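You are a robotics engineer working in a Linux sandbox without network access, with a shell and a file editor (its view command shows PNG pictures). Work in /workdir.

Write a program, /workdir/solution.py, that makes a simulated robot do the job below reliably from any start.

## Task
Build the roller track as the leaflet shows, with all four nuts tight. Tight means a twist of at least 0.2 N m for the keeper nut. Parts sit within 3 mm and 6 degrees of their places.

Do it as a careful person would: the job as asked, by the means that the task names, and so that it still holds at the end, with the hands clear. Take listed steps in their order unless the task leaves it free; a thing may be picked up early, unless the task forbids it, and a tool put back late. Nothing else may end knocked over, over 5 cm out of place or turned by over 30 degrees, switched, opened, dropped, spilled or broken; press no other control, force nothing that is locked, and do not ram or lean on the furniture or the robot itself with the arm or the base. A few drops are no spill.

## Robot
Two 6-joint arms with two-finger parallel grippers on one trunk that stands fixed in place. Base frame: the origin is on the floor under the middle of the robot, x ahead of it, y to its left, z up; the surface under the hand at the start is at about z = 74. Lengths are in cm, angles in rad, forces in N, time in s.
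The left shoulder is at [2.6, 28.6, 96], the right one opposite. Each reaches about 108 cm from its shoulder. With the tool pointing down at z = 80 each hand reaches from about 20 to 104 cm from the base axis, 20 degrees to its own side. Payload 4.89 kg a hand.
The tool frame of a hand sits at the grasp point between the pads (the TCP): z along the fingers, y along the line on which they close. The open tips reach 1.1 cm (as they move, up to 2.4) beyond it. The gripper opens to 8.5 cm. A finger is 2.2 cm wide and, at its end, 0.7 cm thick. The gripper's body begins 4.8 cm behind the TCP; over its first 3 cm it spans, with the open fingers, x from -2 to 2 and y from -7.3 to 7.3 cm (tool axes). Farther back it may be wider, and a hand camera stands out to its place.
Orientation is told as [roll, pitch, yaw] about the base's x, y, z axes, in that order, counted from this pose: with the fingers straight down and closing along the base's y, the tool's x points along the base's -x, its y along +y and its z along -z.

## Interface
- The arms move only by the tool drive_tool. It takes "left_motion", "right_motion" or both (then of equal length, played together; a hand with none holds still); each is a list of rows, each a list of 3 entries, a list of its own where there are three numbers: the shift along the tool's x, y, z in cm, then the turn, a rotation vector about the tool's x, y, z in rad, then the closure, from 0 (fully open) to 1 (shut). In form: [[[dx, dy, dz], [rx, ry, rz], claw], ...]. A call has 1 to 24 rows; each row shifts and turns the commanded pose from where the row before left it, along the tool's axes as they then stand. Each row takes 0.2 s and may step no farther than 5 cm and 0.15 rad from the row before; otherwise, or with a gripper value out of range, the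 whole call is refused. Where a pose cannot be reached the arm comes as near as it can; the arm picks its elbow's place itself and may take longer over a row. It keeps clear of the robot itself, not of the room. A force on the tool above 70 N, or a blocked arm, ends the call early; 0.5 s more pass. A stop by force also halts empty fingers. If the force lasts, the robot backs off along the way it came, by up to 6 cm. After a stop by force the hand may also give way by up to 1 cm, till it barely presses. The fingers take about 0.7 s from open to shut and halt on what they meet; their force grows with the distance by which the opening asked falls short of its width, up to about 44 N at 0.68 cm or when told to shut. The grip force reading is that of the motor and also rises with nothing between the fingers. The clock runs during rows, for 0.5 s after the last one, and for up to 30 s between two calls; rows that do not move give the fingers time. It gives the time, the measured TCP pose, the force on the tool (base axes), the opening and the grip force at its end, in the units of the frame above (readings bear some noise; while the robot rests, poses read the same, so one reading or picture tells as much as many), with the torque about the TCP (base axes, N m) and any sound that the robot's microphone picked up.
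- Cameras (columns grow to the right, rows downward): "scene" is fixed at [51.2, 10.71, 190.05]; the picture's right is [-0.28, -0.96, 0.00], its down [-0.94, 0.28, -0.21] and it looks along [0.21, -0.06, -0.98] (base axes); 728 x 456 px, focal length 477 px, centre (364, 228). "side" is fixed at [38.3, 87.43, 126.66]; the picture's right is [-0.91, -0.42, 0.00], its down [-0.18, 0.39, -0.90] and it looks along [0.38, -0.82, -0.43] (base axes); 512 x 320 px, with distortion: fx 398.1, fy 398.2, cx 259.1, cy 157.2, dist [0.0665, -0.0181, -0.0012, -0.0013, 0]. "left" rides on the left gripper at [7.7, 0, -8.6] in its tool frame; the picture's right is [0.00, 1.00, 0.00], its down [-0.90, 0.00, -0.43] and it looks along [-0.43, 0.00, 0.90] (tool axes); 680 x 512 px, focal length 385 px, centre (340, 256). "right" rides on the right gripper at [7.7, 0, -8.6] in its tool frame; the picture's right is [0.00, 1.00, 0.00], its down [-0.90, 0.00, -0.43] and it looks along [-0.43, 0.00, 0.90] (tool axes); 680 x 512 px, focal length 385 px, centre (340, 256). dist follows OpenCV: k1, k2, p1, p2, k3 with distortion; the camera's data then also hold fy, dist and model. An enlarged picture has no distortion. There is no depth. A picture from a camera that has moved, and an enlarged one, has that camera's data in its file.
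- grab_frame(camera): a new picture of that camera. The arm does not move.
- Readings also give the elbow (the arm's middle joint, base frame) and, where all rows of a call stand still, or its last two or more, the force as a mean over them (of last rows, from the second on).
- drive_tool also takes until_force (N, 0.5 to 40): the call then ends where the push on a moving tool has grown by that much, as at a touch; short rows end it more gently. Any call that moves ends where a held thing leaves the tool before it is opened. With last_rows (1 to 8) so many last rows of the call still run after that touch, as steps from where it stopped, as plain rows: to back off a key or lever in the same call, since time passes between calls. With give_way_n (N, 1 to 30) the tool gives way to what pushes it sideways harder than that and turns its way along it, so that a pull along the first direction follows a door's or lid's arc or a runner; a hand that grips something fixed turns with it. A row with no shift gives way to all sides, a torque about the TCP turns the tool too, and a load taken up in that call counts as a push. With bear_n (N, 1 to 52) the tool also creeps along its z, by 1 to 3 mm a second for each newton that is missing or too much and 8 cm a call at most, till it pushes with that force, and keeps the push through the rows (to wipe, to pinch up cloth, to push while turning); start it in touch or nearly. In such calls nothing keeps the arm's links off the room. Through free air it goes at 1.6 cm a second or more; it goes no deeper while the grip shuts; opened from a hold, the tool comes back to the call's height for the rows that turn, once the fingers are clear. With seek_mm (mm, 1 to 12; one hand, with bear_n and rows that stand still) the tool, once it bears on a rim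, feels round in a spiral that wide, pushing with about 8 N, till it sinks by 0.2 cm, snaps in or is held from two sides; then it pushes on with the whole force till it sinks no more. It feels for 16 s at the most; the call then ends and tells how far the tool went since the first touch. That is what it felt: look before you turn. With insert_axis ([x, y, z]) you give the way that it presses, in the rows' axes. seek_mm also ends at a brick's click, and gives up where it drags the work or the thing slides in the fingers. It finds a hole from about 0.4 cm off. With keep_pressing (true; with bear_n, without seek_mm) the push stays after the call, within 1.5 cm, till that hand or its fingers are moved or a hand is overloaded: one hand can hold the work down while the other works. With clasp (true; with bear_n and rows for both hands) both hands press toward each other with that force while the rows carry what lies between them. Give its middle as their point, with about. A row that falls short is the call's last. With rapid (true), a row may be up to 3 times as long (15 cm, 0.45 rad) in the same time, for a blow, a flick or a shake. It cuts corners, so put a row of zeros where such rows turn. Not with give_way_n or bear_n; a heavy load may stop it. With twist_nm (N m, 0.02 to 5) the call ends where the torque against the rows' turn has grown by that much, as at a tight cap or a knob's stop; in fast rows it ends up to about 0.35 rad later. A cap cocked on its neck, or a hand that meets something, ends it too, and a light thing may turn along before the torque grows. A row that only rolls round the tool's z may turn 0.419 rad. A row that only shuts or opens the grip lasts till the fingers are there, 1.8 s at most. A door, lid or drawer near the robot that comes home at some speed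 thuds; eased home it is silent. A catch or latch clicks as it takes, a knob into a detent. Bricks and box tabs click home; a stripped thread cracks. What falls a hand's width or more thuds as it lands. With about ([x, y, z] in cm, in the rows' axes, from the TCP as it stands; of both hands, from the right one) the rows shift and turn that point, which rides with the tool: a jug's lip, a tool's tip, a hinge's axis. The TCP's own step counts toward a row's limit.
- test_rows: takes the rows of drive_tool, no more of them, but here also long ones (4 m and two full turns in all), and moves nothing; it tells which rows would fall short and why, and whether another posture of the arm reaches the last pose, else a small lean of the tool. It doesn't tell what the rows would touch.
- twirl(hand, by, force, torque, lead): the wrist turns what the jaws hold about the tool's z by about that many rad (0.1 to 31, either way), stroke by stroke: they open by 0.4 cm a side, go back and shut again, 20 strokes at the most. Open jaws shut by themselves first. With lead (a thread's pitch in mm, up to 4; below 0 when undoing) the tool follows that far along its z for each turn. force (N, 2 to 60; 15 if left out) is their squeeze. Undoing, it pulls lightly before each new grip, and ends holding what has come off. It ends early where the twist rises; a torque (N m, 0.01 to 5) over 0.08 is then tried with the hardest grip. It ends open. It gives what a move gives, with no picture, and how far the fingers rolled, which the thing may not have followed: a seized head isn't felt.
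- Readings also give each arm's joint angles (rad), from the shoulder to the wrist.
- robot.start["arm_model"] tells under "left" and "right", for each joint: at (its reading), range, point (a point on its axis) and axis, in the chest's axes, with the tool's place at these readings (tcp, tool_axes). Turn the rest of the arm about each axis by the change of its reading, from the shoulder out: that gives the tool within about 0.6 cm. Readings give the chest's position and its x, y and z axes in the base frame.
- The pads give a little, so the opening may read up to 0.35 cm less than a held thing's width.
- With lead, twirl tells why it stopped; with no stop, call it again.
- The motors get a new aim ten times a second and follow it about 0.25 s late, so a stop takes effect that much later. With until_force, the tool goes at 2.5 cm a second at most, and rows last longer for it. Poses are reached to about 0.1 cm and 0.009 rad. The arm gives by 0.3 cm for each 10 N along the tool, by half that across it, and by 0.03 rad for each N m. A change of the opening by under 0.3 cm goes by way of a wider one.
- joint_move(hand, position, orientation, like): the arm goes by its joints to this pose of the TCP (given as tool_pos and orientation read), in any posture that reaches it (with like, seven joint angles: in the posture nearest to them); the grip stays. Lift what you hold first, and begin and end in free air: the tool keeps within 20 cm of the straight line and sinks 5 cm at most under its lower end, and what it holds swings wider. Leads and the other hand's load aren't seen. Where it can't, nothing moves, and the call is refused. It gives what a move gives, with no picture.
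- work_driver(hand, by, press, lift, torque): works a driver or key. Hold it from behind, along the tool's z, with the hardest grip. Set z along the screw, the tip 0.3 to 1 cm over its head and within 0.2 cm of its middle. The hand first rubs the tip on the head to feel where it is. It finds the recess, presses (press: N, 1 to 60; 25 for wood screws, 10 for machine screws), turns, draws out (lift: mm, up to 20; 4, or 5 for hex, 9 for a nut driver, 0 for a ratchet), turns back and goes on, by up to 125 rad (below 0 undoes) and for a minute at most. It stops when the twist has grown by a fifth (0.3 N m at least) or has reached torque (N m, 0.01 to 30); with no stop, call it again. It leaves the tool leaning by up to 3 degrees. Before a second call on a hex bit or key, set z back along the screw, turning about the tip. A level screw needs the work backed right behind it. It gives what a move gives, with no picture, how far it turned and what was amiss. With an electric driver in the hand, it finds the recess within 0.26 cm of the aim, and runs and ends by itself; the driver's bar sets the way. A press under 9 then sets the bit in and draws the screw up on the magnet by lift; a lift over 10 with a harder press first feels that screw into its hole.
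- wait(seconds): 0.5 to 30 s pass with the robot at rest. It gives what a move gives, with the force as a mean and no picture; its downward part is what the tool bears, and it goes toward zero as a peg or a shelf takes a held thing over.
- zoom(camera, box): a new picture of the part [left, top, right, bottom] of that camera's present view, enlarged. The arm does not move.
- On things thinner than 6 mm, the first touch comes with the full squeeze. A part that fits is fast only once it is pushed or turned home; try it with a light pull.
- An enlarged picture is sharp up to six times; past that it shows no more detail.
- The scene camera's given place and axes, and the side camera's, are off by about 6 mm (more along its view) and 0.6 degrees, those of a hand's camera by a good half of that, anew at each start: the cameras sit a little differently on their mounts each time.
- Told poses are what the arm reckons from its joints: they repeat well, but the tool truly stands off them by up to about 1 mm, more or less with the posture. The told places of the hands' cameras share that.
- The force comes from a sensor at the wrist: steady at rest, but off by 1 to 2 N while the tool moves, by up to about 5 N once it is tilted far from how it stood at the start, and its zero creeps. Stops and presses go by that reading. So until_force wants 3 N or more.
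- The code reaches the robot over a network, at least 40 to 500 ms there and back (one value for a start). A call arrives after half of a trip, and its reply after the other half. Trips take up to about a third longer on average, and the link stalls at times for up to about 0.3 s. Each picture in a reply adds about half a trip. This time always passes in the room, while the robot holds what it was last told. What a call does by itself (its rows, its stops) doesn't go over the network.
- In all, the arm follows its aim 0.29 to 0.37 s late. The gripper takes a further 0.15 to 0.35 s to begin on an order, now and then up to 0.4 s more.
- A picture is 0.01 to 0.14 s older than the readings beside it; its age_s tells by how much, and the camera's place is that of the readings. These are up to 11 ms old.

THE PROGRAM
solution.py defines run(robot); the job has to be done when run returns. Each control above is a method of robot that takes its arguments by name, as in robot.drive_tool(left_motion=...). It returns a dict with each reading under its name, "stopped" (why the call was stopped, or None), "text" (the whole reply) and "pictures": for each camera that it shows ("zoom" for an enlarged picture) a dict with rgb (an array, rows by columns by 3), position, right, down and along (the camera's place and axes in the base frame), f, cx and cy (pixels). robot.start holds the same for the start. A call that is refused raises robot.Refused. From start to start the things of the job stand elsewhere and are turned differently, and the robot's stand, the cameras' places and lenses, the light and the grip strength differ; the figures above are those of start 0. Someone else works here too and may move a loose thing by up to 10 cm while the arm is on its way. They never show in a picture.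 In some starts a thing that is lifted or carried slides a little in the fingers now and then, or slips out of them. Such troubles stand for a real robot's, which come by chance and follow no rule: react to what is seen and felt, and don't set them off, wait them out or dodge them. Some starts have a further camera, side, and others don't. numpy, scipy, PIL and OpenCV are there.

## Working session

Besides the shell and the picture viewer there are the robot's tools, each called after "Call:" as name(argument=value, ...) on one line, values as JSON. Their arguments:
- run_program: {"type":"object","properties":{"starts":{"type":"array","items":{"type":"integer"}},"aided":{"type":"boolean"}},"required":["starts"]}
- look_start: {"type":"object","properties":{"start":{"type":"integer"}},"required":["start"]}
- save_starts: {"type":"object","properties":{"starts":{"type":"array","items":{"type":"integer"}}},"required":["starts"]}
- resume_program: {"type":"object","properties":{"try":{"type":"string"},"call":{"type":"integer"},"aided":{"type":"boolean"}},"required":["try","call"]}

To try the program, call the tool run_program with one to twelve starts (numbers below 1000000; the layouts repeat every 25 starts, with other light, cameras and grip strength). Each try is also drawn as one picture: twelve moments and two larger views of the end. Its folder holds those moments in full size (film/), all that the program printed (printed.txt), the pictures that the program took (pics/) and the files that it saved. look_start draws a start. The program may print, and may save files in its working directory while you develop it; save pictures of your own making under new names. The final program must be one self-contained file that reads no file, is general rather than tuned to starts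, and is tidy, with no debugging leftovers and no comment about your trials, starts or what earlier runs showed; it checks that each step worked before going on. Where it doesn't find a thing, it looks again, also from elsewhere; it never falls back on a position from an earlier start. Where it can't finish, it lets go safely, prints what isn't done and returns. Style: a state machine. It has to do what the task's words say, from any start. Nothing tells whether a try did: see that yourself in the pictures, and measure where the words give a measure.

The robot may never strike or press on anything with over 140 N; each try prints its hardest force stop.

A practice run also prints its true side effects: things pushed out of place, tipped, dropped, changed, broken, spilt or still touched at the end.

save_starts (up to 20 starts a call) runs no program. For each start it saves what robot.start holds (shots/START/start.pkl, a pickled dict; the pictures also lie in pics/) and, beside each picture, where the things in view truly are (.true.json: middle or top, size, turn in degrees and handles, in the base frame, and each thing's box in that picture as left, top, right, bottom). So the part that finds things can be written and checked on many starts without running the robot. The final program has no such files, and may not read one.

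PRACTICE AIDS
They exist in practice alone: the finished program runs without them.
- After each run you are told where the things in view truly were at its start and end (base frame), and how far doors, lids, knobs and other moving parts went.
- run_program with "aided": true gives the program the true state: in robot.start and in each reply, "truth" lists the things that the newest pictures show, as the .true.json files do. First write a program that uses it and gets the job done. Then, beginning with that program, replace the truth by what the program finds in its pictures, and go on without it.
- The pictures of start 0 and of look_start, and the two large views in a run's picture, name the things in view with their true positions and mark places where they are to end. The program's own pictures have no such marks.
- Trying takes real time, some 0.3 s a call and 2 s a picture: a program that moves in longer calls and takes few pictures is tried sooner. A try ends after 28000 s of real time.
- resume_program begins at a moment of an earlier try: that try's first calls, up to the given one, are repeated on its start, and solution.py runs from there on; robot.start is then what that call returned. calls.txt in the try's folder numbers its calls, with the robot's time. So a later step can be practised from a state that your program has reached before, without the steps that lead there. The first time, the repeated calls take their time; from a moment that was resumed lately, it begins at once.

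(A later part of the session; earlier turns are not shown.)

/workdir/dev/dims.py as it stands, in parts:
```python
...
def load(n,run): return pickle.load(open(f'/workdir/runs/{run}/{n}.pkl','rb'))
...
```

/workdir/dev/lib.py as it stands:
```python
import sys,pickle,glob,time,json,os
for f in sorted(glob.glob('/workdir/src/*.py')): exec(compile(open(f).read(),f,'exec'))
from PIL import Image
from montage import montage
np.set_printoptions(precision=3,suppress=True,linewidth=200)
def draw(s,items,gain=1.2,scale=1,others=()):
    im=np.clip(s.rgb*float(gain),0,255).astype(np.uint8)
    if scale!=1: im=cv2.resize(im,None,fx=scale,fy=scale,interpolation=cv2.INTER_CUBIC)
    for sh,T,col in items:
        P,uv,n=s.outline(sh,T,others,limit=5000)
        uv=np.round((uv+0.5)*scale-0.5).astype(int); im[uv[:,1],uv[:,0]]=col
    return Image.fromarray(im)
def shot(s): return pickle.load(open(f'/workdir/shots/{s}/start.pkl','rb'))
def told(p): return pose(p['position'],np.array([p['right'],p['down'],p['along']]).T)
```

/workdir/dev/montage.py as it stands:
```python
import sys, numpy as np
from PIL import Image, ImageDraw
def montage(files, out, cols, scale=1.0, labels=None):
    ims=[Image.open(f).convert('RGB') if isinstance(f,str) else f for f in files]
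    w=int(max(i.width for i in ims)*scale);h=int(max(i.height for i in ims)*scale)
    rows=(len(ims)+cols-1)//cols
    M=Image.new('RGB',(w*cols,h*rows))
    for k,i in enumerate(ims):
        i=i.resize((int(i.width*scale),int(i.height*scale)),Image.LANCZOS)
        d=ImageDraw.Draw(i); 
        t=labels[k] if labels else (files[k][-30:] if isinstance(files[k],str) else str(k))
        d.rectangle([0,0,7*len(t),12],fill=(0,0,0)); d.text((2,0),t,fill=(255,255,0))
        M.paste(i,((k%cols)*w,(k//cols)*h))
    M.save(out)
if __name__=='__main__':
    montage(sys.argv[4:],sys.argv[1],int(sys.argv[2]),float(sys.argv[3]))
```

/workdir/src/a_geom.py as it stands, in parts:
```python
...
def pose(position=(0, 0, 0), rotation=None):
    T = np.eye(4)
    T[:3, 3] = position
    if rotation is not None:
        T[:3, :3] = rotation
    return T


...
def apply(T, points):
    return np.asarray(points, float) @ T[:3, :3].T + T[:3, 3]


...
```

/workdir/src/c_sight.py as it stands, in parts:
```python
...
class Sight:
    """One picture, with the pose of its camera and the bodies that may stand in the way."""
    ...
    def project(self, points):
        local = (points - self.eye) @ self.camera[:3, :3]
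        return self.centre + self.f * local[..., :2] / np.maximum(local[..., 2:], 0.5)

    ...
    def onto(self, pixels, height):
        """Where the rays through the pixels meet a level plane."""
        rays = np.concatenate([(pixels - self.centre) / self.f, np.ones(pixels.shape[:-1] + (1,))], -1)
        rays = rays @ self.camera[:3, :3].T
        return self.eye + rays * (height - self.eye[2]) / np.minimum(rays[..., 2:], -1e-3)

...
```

View /workdir/dev/m1.png

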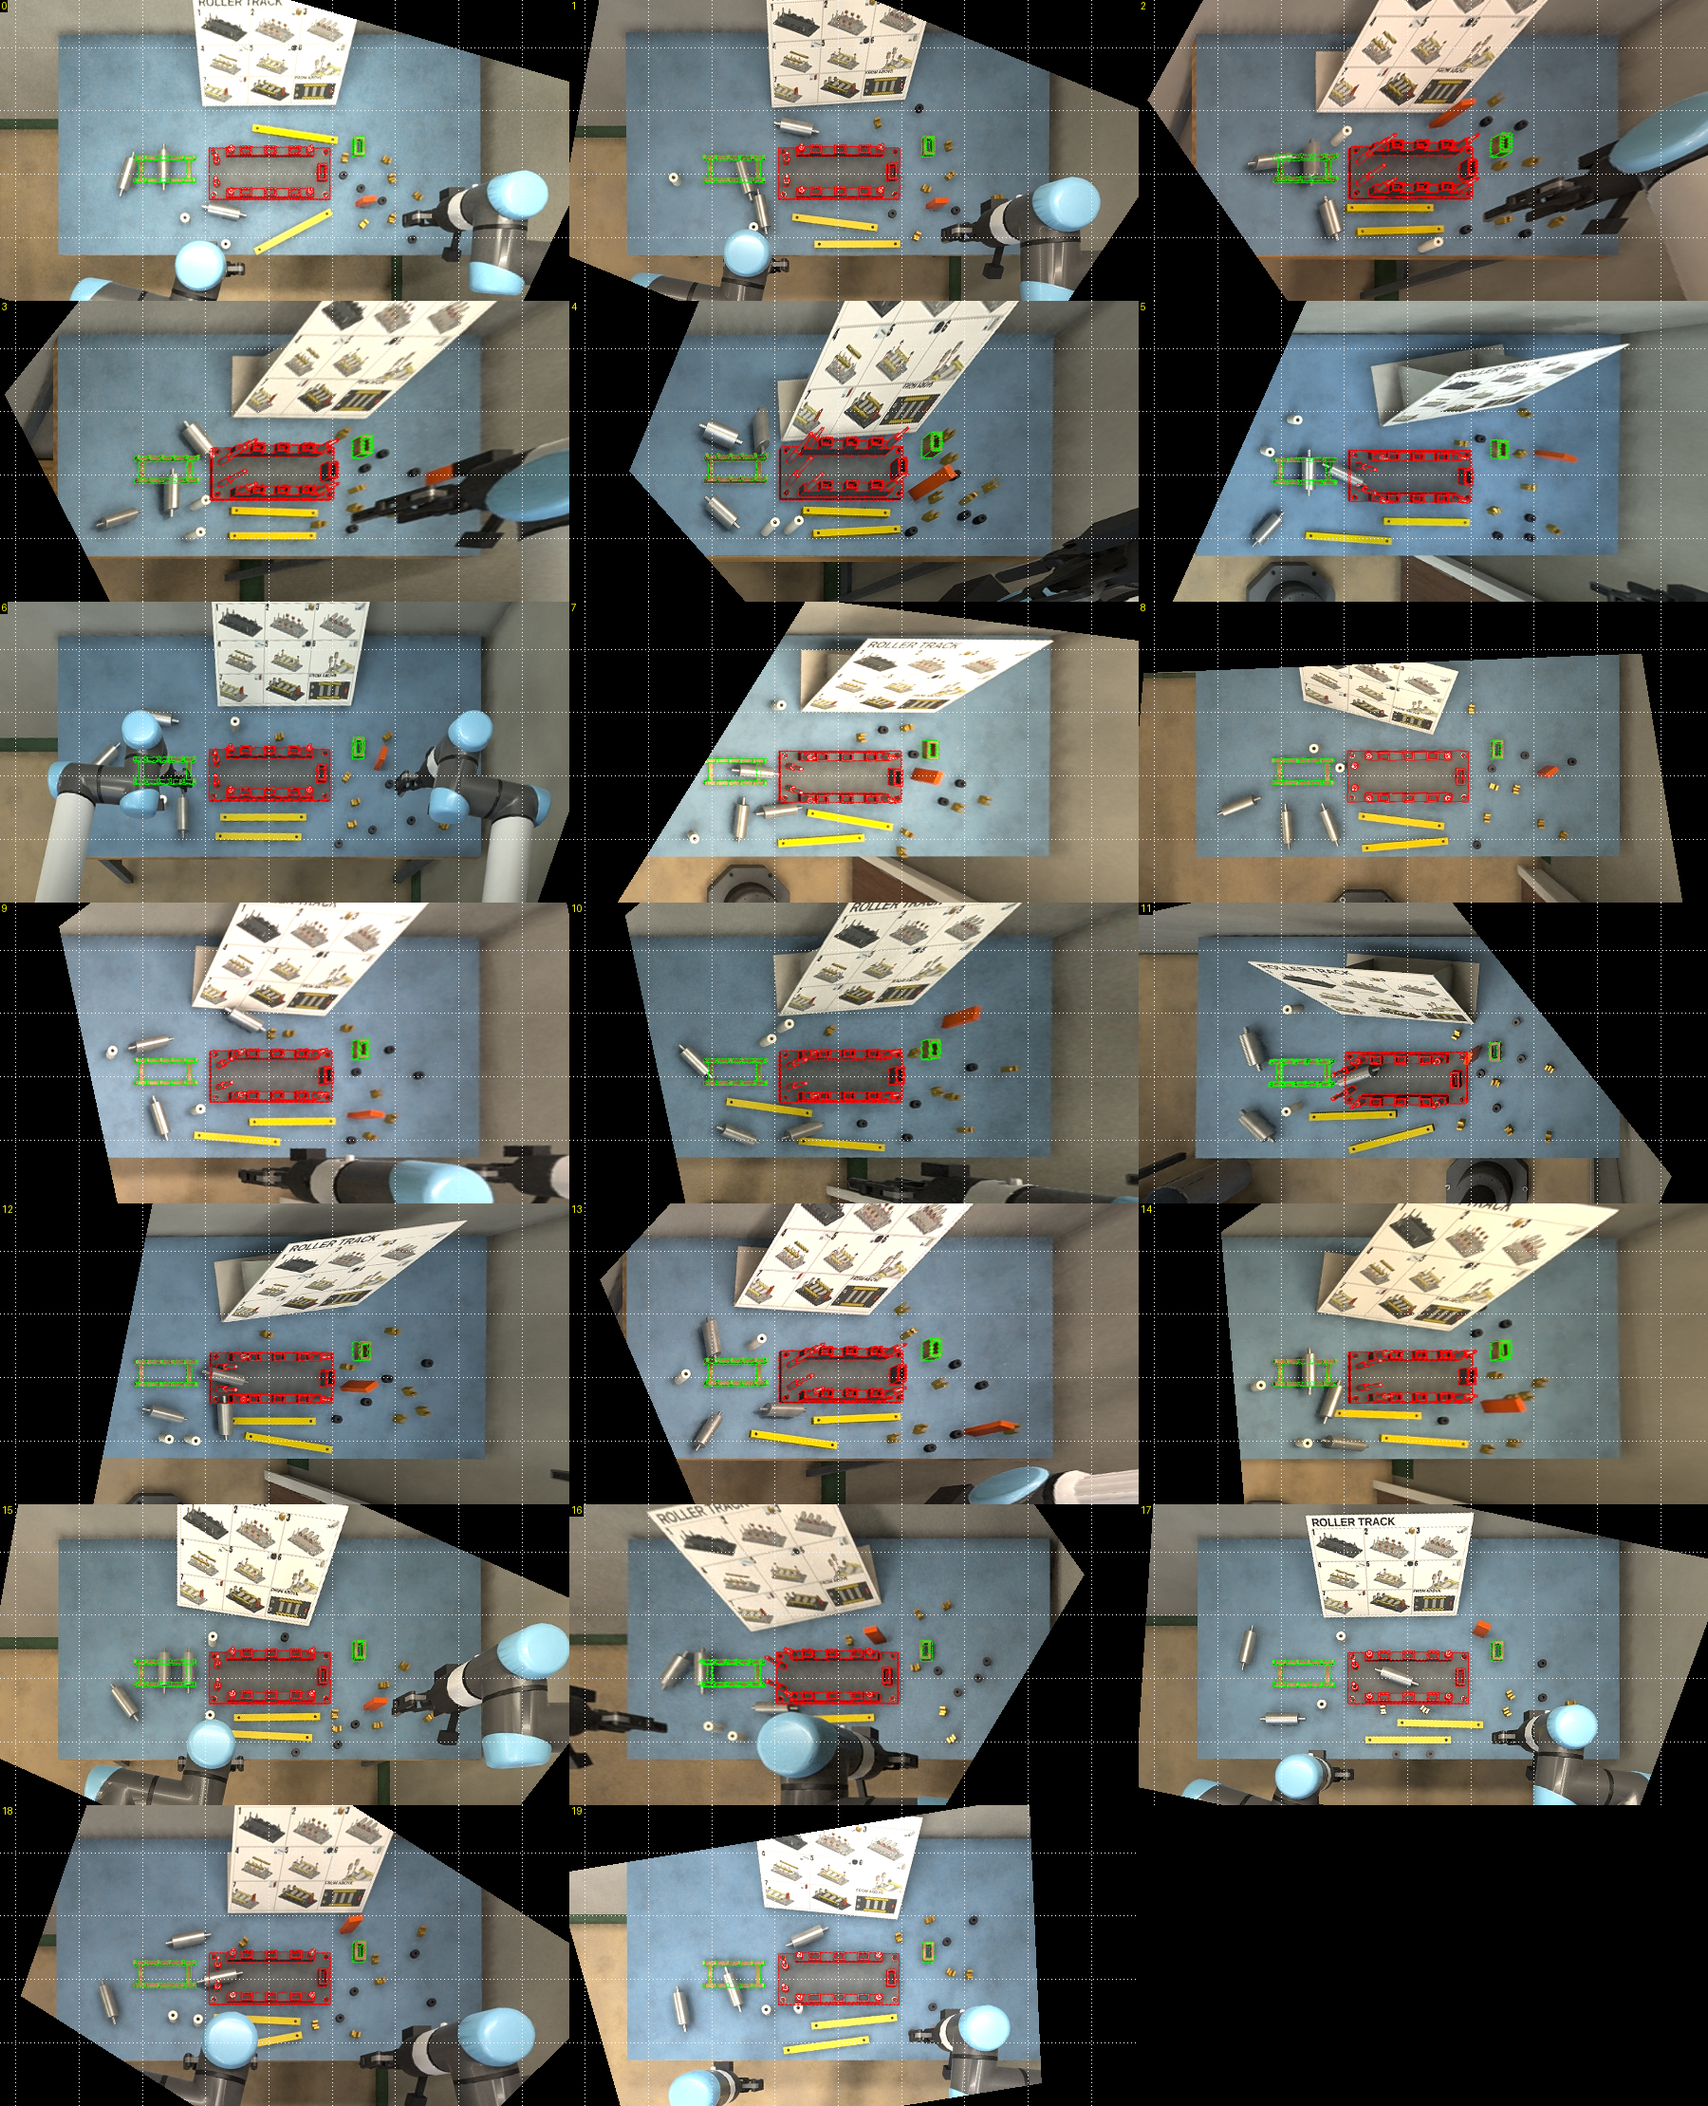

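```bash
cd /workdir/dev && python - <<'EOF'
from lib import *
ims=[Image.fromarray(np.clip(shot(s)['pictures']['scene']['rgb']*1.3,0,255).astype(np.uint8)) for s in(4,5,13,17)]
montage(ims,'m1.png',2,1.3)
EOF
```

```text
(no output)
```

View /workdir/dev/m1.png

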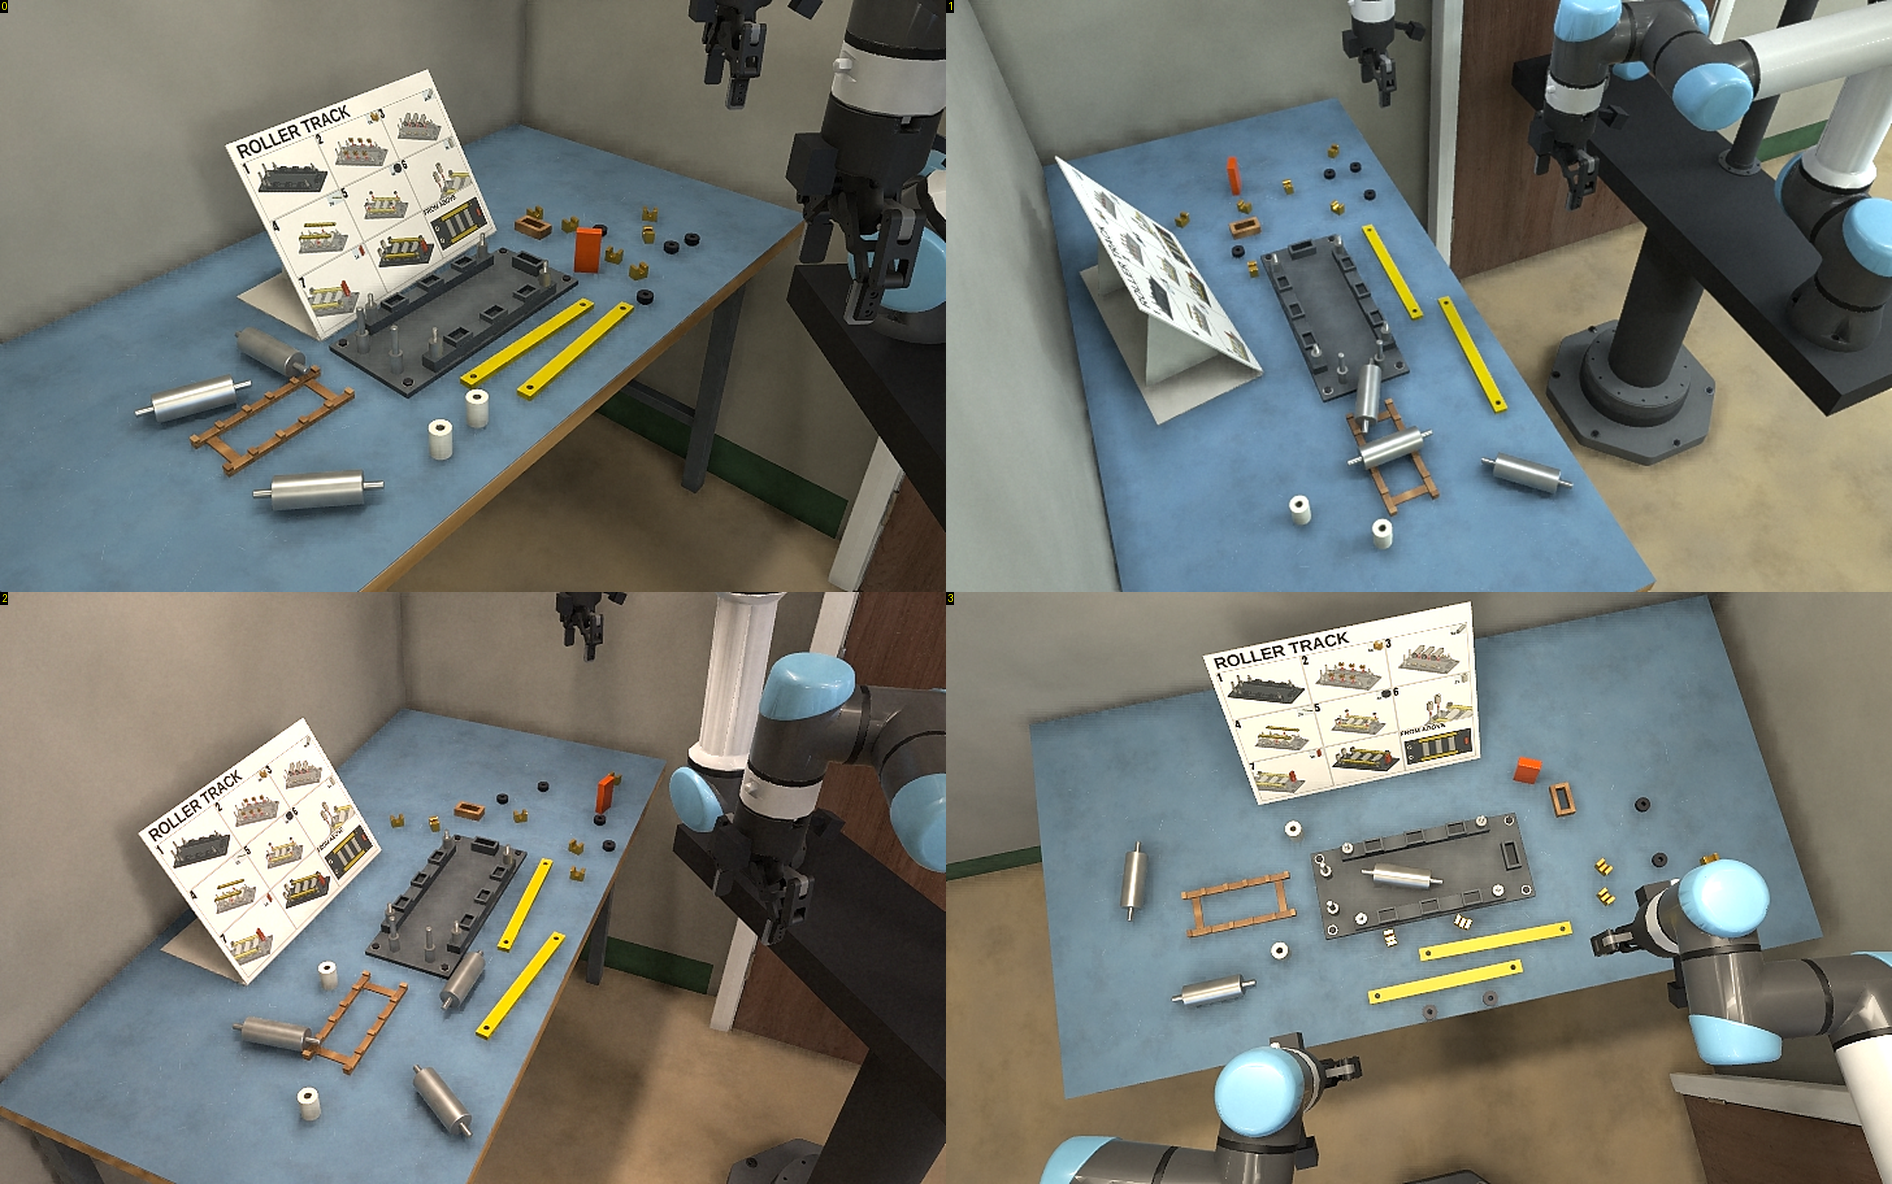

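```bash
cd /workdir/dev && python - <<'EOF'
from lib import *
PL=pickle.load(open('plates.pkl','rb'))
def V(s):
    p=shot(s)['pictures']['scene'];return Sight(p,inv(PL[s])@told(p))
def px(s,u,v): return (np.array([u,v])-{4:(0,0),5:(946,0),13:(0,592),17:(946,592)}[s])/1.3
for s,u,v in[(4,836,540),(4,715,482),(4,598,417),(4,830,582),(13,710,993),(13,605,964),(13,711,1028),(5,1457,280),(5,1625,230),(17,950,879),(17,1040,864)]:
    print(s,V(s).onto(px(s,u,v),-74))
for s,u,v in[(4,520,125),(13,405,708),(13,668,758),(13,0,1104),(17,1707,597),(17,1029,725),(17,1066,1098),(17,1823,938),(5,1336,98),(5,1655,579)]:
    print('table',s,V(s).onto(px(s,u,v),0))
from scipy.optimize import least_squares
C={4:[(320,339),(496,239),(428,69),(227,145),(238,296)],13:[(246,985),(382,846),(303,717),(139,832),(161,948)],17:[(1258,804),(1480,757),(1471,601),(1203,656)],5:[(1262,373),None,(1056,157),None,(1158,424)]}
def model(q): 
    w,dx,h,b=q; return np.array([[0,w,0.2],[0,-w,0.2],[dx,-w,h],[dx,w,h],[b,w,0]])
def res(x):
    out=[]
    for i,s in enumerate((4,13,17)):
        T=pose([x[4+3*i],x[5+3*i],0],rot([0,0,x[6+3*i]]));uv=V(s).project(apply(T,model(x[:4])))
        out+=[uv[k]-px(s,*c) for k,c in enumerate(C[s]) if c]
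    return np.concatenate(out)
r=least_squares(res,[21,15,28,20]+[15,0,0]*3);print(r.x,np.abs(r.fun).max())
for s in range(20):
    seen={}
    for f in glob.glob(f'/workdir/shots/{s}/pics/*.true.json'):
        for t in json.load(open(f))['things']: seen[(t['name'],tuple(t['centre']))]=t
    P=np.array([apply(inv(PL[s]),t['centre']) for t in seen.values()]);k=P[:,1].argmin()
    print(s,np.round(PL[s][:2,3]),list(seen)[k],np.round(P[k,:2]))
EOF
```

```text
4 [-47.191 -70.323 -74.   ]
4 [-18.853 -68.541 -74.   ]
4 [ 15.338 -69.418 -74.   ]
4 [-50.531 -58.413 -74.   ]
13 [-48.328 -71.957 -74.   ]
13 [-17.069 -71.687 -74.   ]
13 [-51.009 -58.656 -74.   ]
5 [-58.27  -59.446 -74.   ]
5 [-121.9    -57.216  -74.   ]
17 [ 44.516 128.881 -74.   ]
17 [ 43.63  103.154 -74.   ]
table 4 [ 43.138 -67.557   0.   ]
table 13 [ 43.823 -67.72    0.   ]
table 13 [-25.583 -68.836   0.   ]
table 13 [41.205 66.762  0.   ]
table 17 [ 43.631 -66.736   0.   ]
table 17 [43.909 66.416  0.   ]
table 17 [-25.179  66.322   0.   ]
table 17 [-25.658 -66.752   0.   ]
table 5 [-24.961 -65.819   0.   ]
table 5 [-25.49  66.61   0.  ]
[20.905 14.966 26.268 18.978 11.591 -2.523  0.05  21.227 11.894 -0.069 19.651  5.632  0.016] 4.617057029289413
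0 [84.  0.] ('bearing block', (77.9, -46.4, 75.1)) [ -6. -47.]
1 [87. -4.] ('bearing block', (77.3, -54.7, 75.1)) [ -9. -51.]
2 [83.  0.] ('bearing block', (79.2, -47.7, 75.1)) [ -2. -48.]
3 [86. -0.] ('length stop', (83.7, -50.2, 77.7)) [ -2. -50.]
4 [ 67. -53.] ('bearing block', (31.6, -82.4, 75.1)) [ -4. -45.]
5 [87.  1.] ('bearing block', (68.2, -45.0, 75.1)) [-18. -46.]
6 [85. -5.] ('bearing block', (68.9, -59.7, 75.1)) [-16. -55.]
7 [86. -1.] ('bearing block', (77.5, -45.1, 75.1)) [ -8. -45.]
8 [ 85. -20.] ('keeper nut', (89.5, -71.5, 74.8)) [  4. -51.]
9 [85.  1.] ('keeper nut', (85.3, -46.4, 74.8)) [  0. -48.]
10 [85. -5.] ('bearing block', (87.2, -57.2, 75.1)) [  2. -52.]
11 [85.  0.] ('bearing block', (88.2, -44.9, 75.1)) [  4. -45.]
12 [87. -2.] ('keeper nut', (89.6, -47.7, 74.8)) [  3. -46.]
13 [ 62. -56.] ('bearing block', (14.8, -81.9, 75.1)) [-15. -52.]
14 [ 84. -10.] ('bearing block', (83.2, -49.9, 75.1)) [ -1. -40.]
15 [84.  0.] ('bearing block', (72.3, -49.7, 75.1)) [-13. -50.]
16 [85. -0.] ('keeper nut', (90.0, -47.0, 74.8)) [  5. -47.]
17 [ 85. -10.] ('bearing block', (76.8, -60.9, 75.1)) [ -8. -51.]
18 [84.  0.] ('keeper nut', (77.5, -50.4, 74.8)) [ -7. -50.]
19 [ 85. -10.] ('bearing block', (66.5, -55.5, 75.1)) [-18. -46.]
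```

```bash
cd /workdir && df -h . | tail -1 && ls runs/004_start0/pics | head -8 && cat runs/004_start0/pics/$(ls runs/004_start0/pics | grep json | sed -n 6p) && head -5 runs/004_start0/calls.txt | cut -c1-300 && du -sh runs/004_start0/pics runs/004_start0/film && python - <<'EOF'
import pickle,glob,numpy as np
from PIL import Image
p,r=pickle.load(open('runs/004_start0/guide0.pkl','rb'))
print({k:(v if k!='rgb' else v.shape) for k,v in p.items()})
for f in sorted(glob.glob('runs/004_start0/pics/*.png')):
    im=np.array(Image.open(f).convert('RGB'))
    if im.shape==p['rgb'].shape and abs(im.astype(int)-p['rgb']).mean()<3: print(f,abs(im.astype(int)-p['rgb']).max())
EOF
```

```text
/dev/vda        252G  1.7G   80G   3% /
000_left.json
000_left.png
000_right.json
000_right.png
000_scene.json
000_scene.png
000_side.json
000_side.png
{"position": [58.8, 25.61, 103.31], "right": [-0.3871, 0.8367, 0.3874], "down": [0.8903, 0.2299, 0.3933], "along": [0.24, 0.4972, -0.8338], "f": 385.2, "cx": 340.0, "cy": 256.0, "age_s": 0.032}1 2.1 s drive_tool
2 3.3 s wait
3 3.4 s zoom
4 3.5 s grab_frame
5 6.8 s drive_tool
23M	runs/004_start0/pics
3.1M	runs/004_start0/film
{'position': array([62.99, 26.32, 93.46]), 'right': array([7.0e-04, 1.0e+00, 3.3e-03]), 'down': array([ 0.9019, -0.0022,  0.4319]), 'along': array([ 0.4319,  0.0027, -0.9019]), 'f': 1153.5, 'cx': 343.0, 'cy': 293.4, 'age_s': 0.038, 'rgb': (512, 680, 3)}
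runs/004_start0/pics/025_zoom.png 0
```

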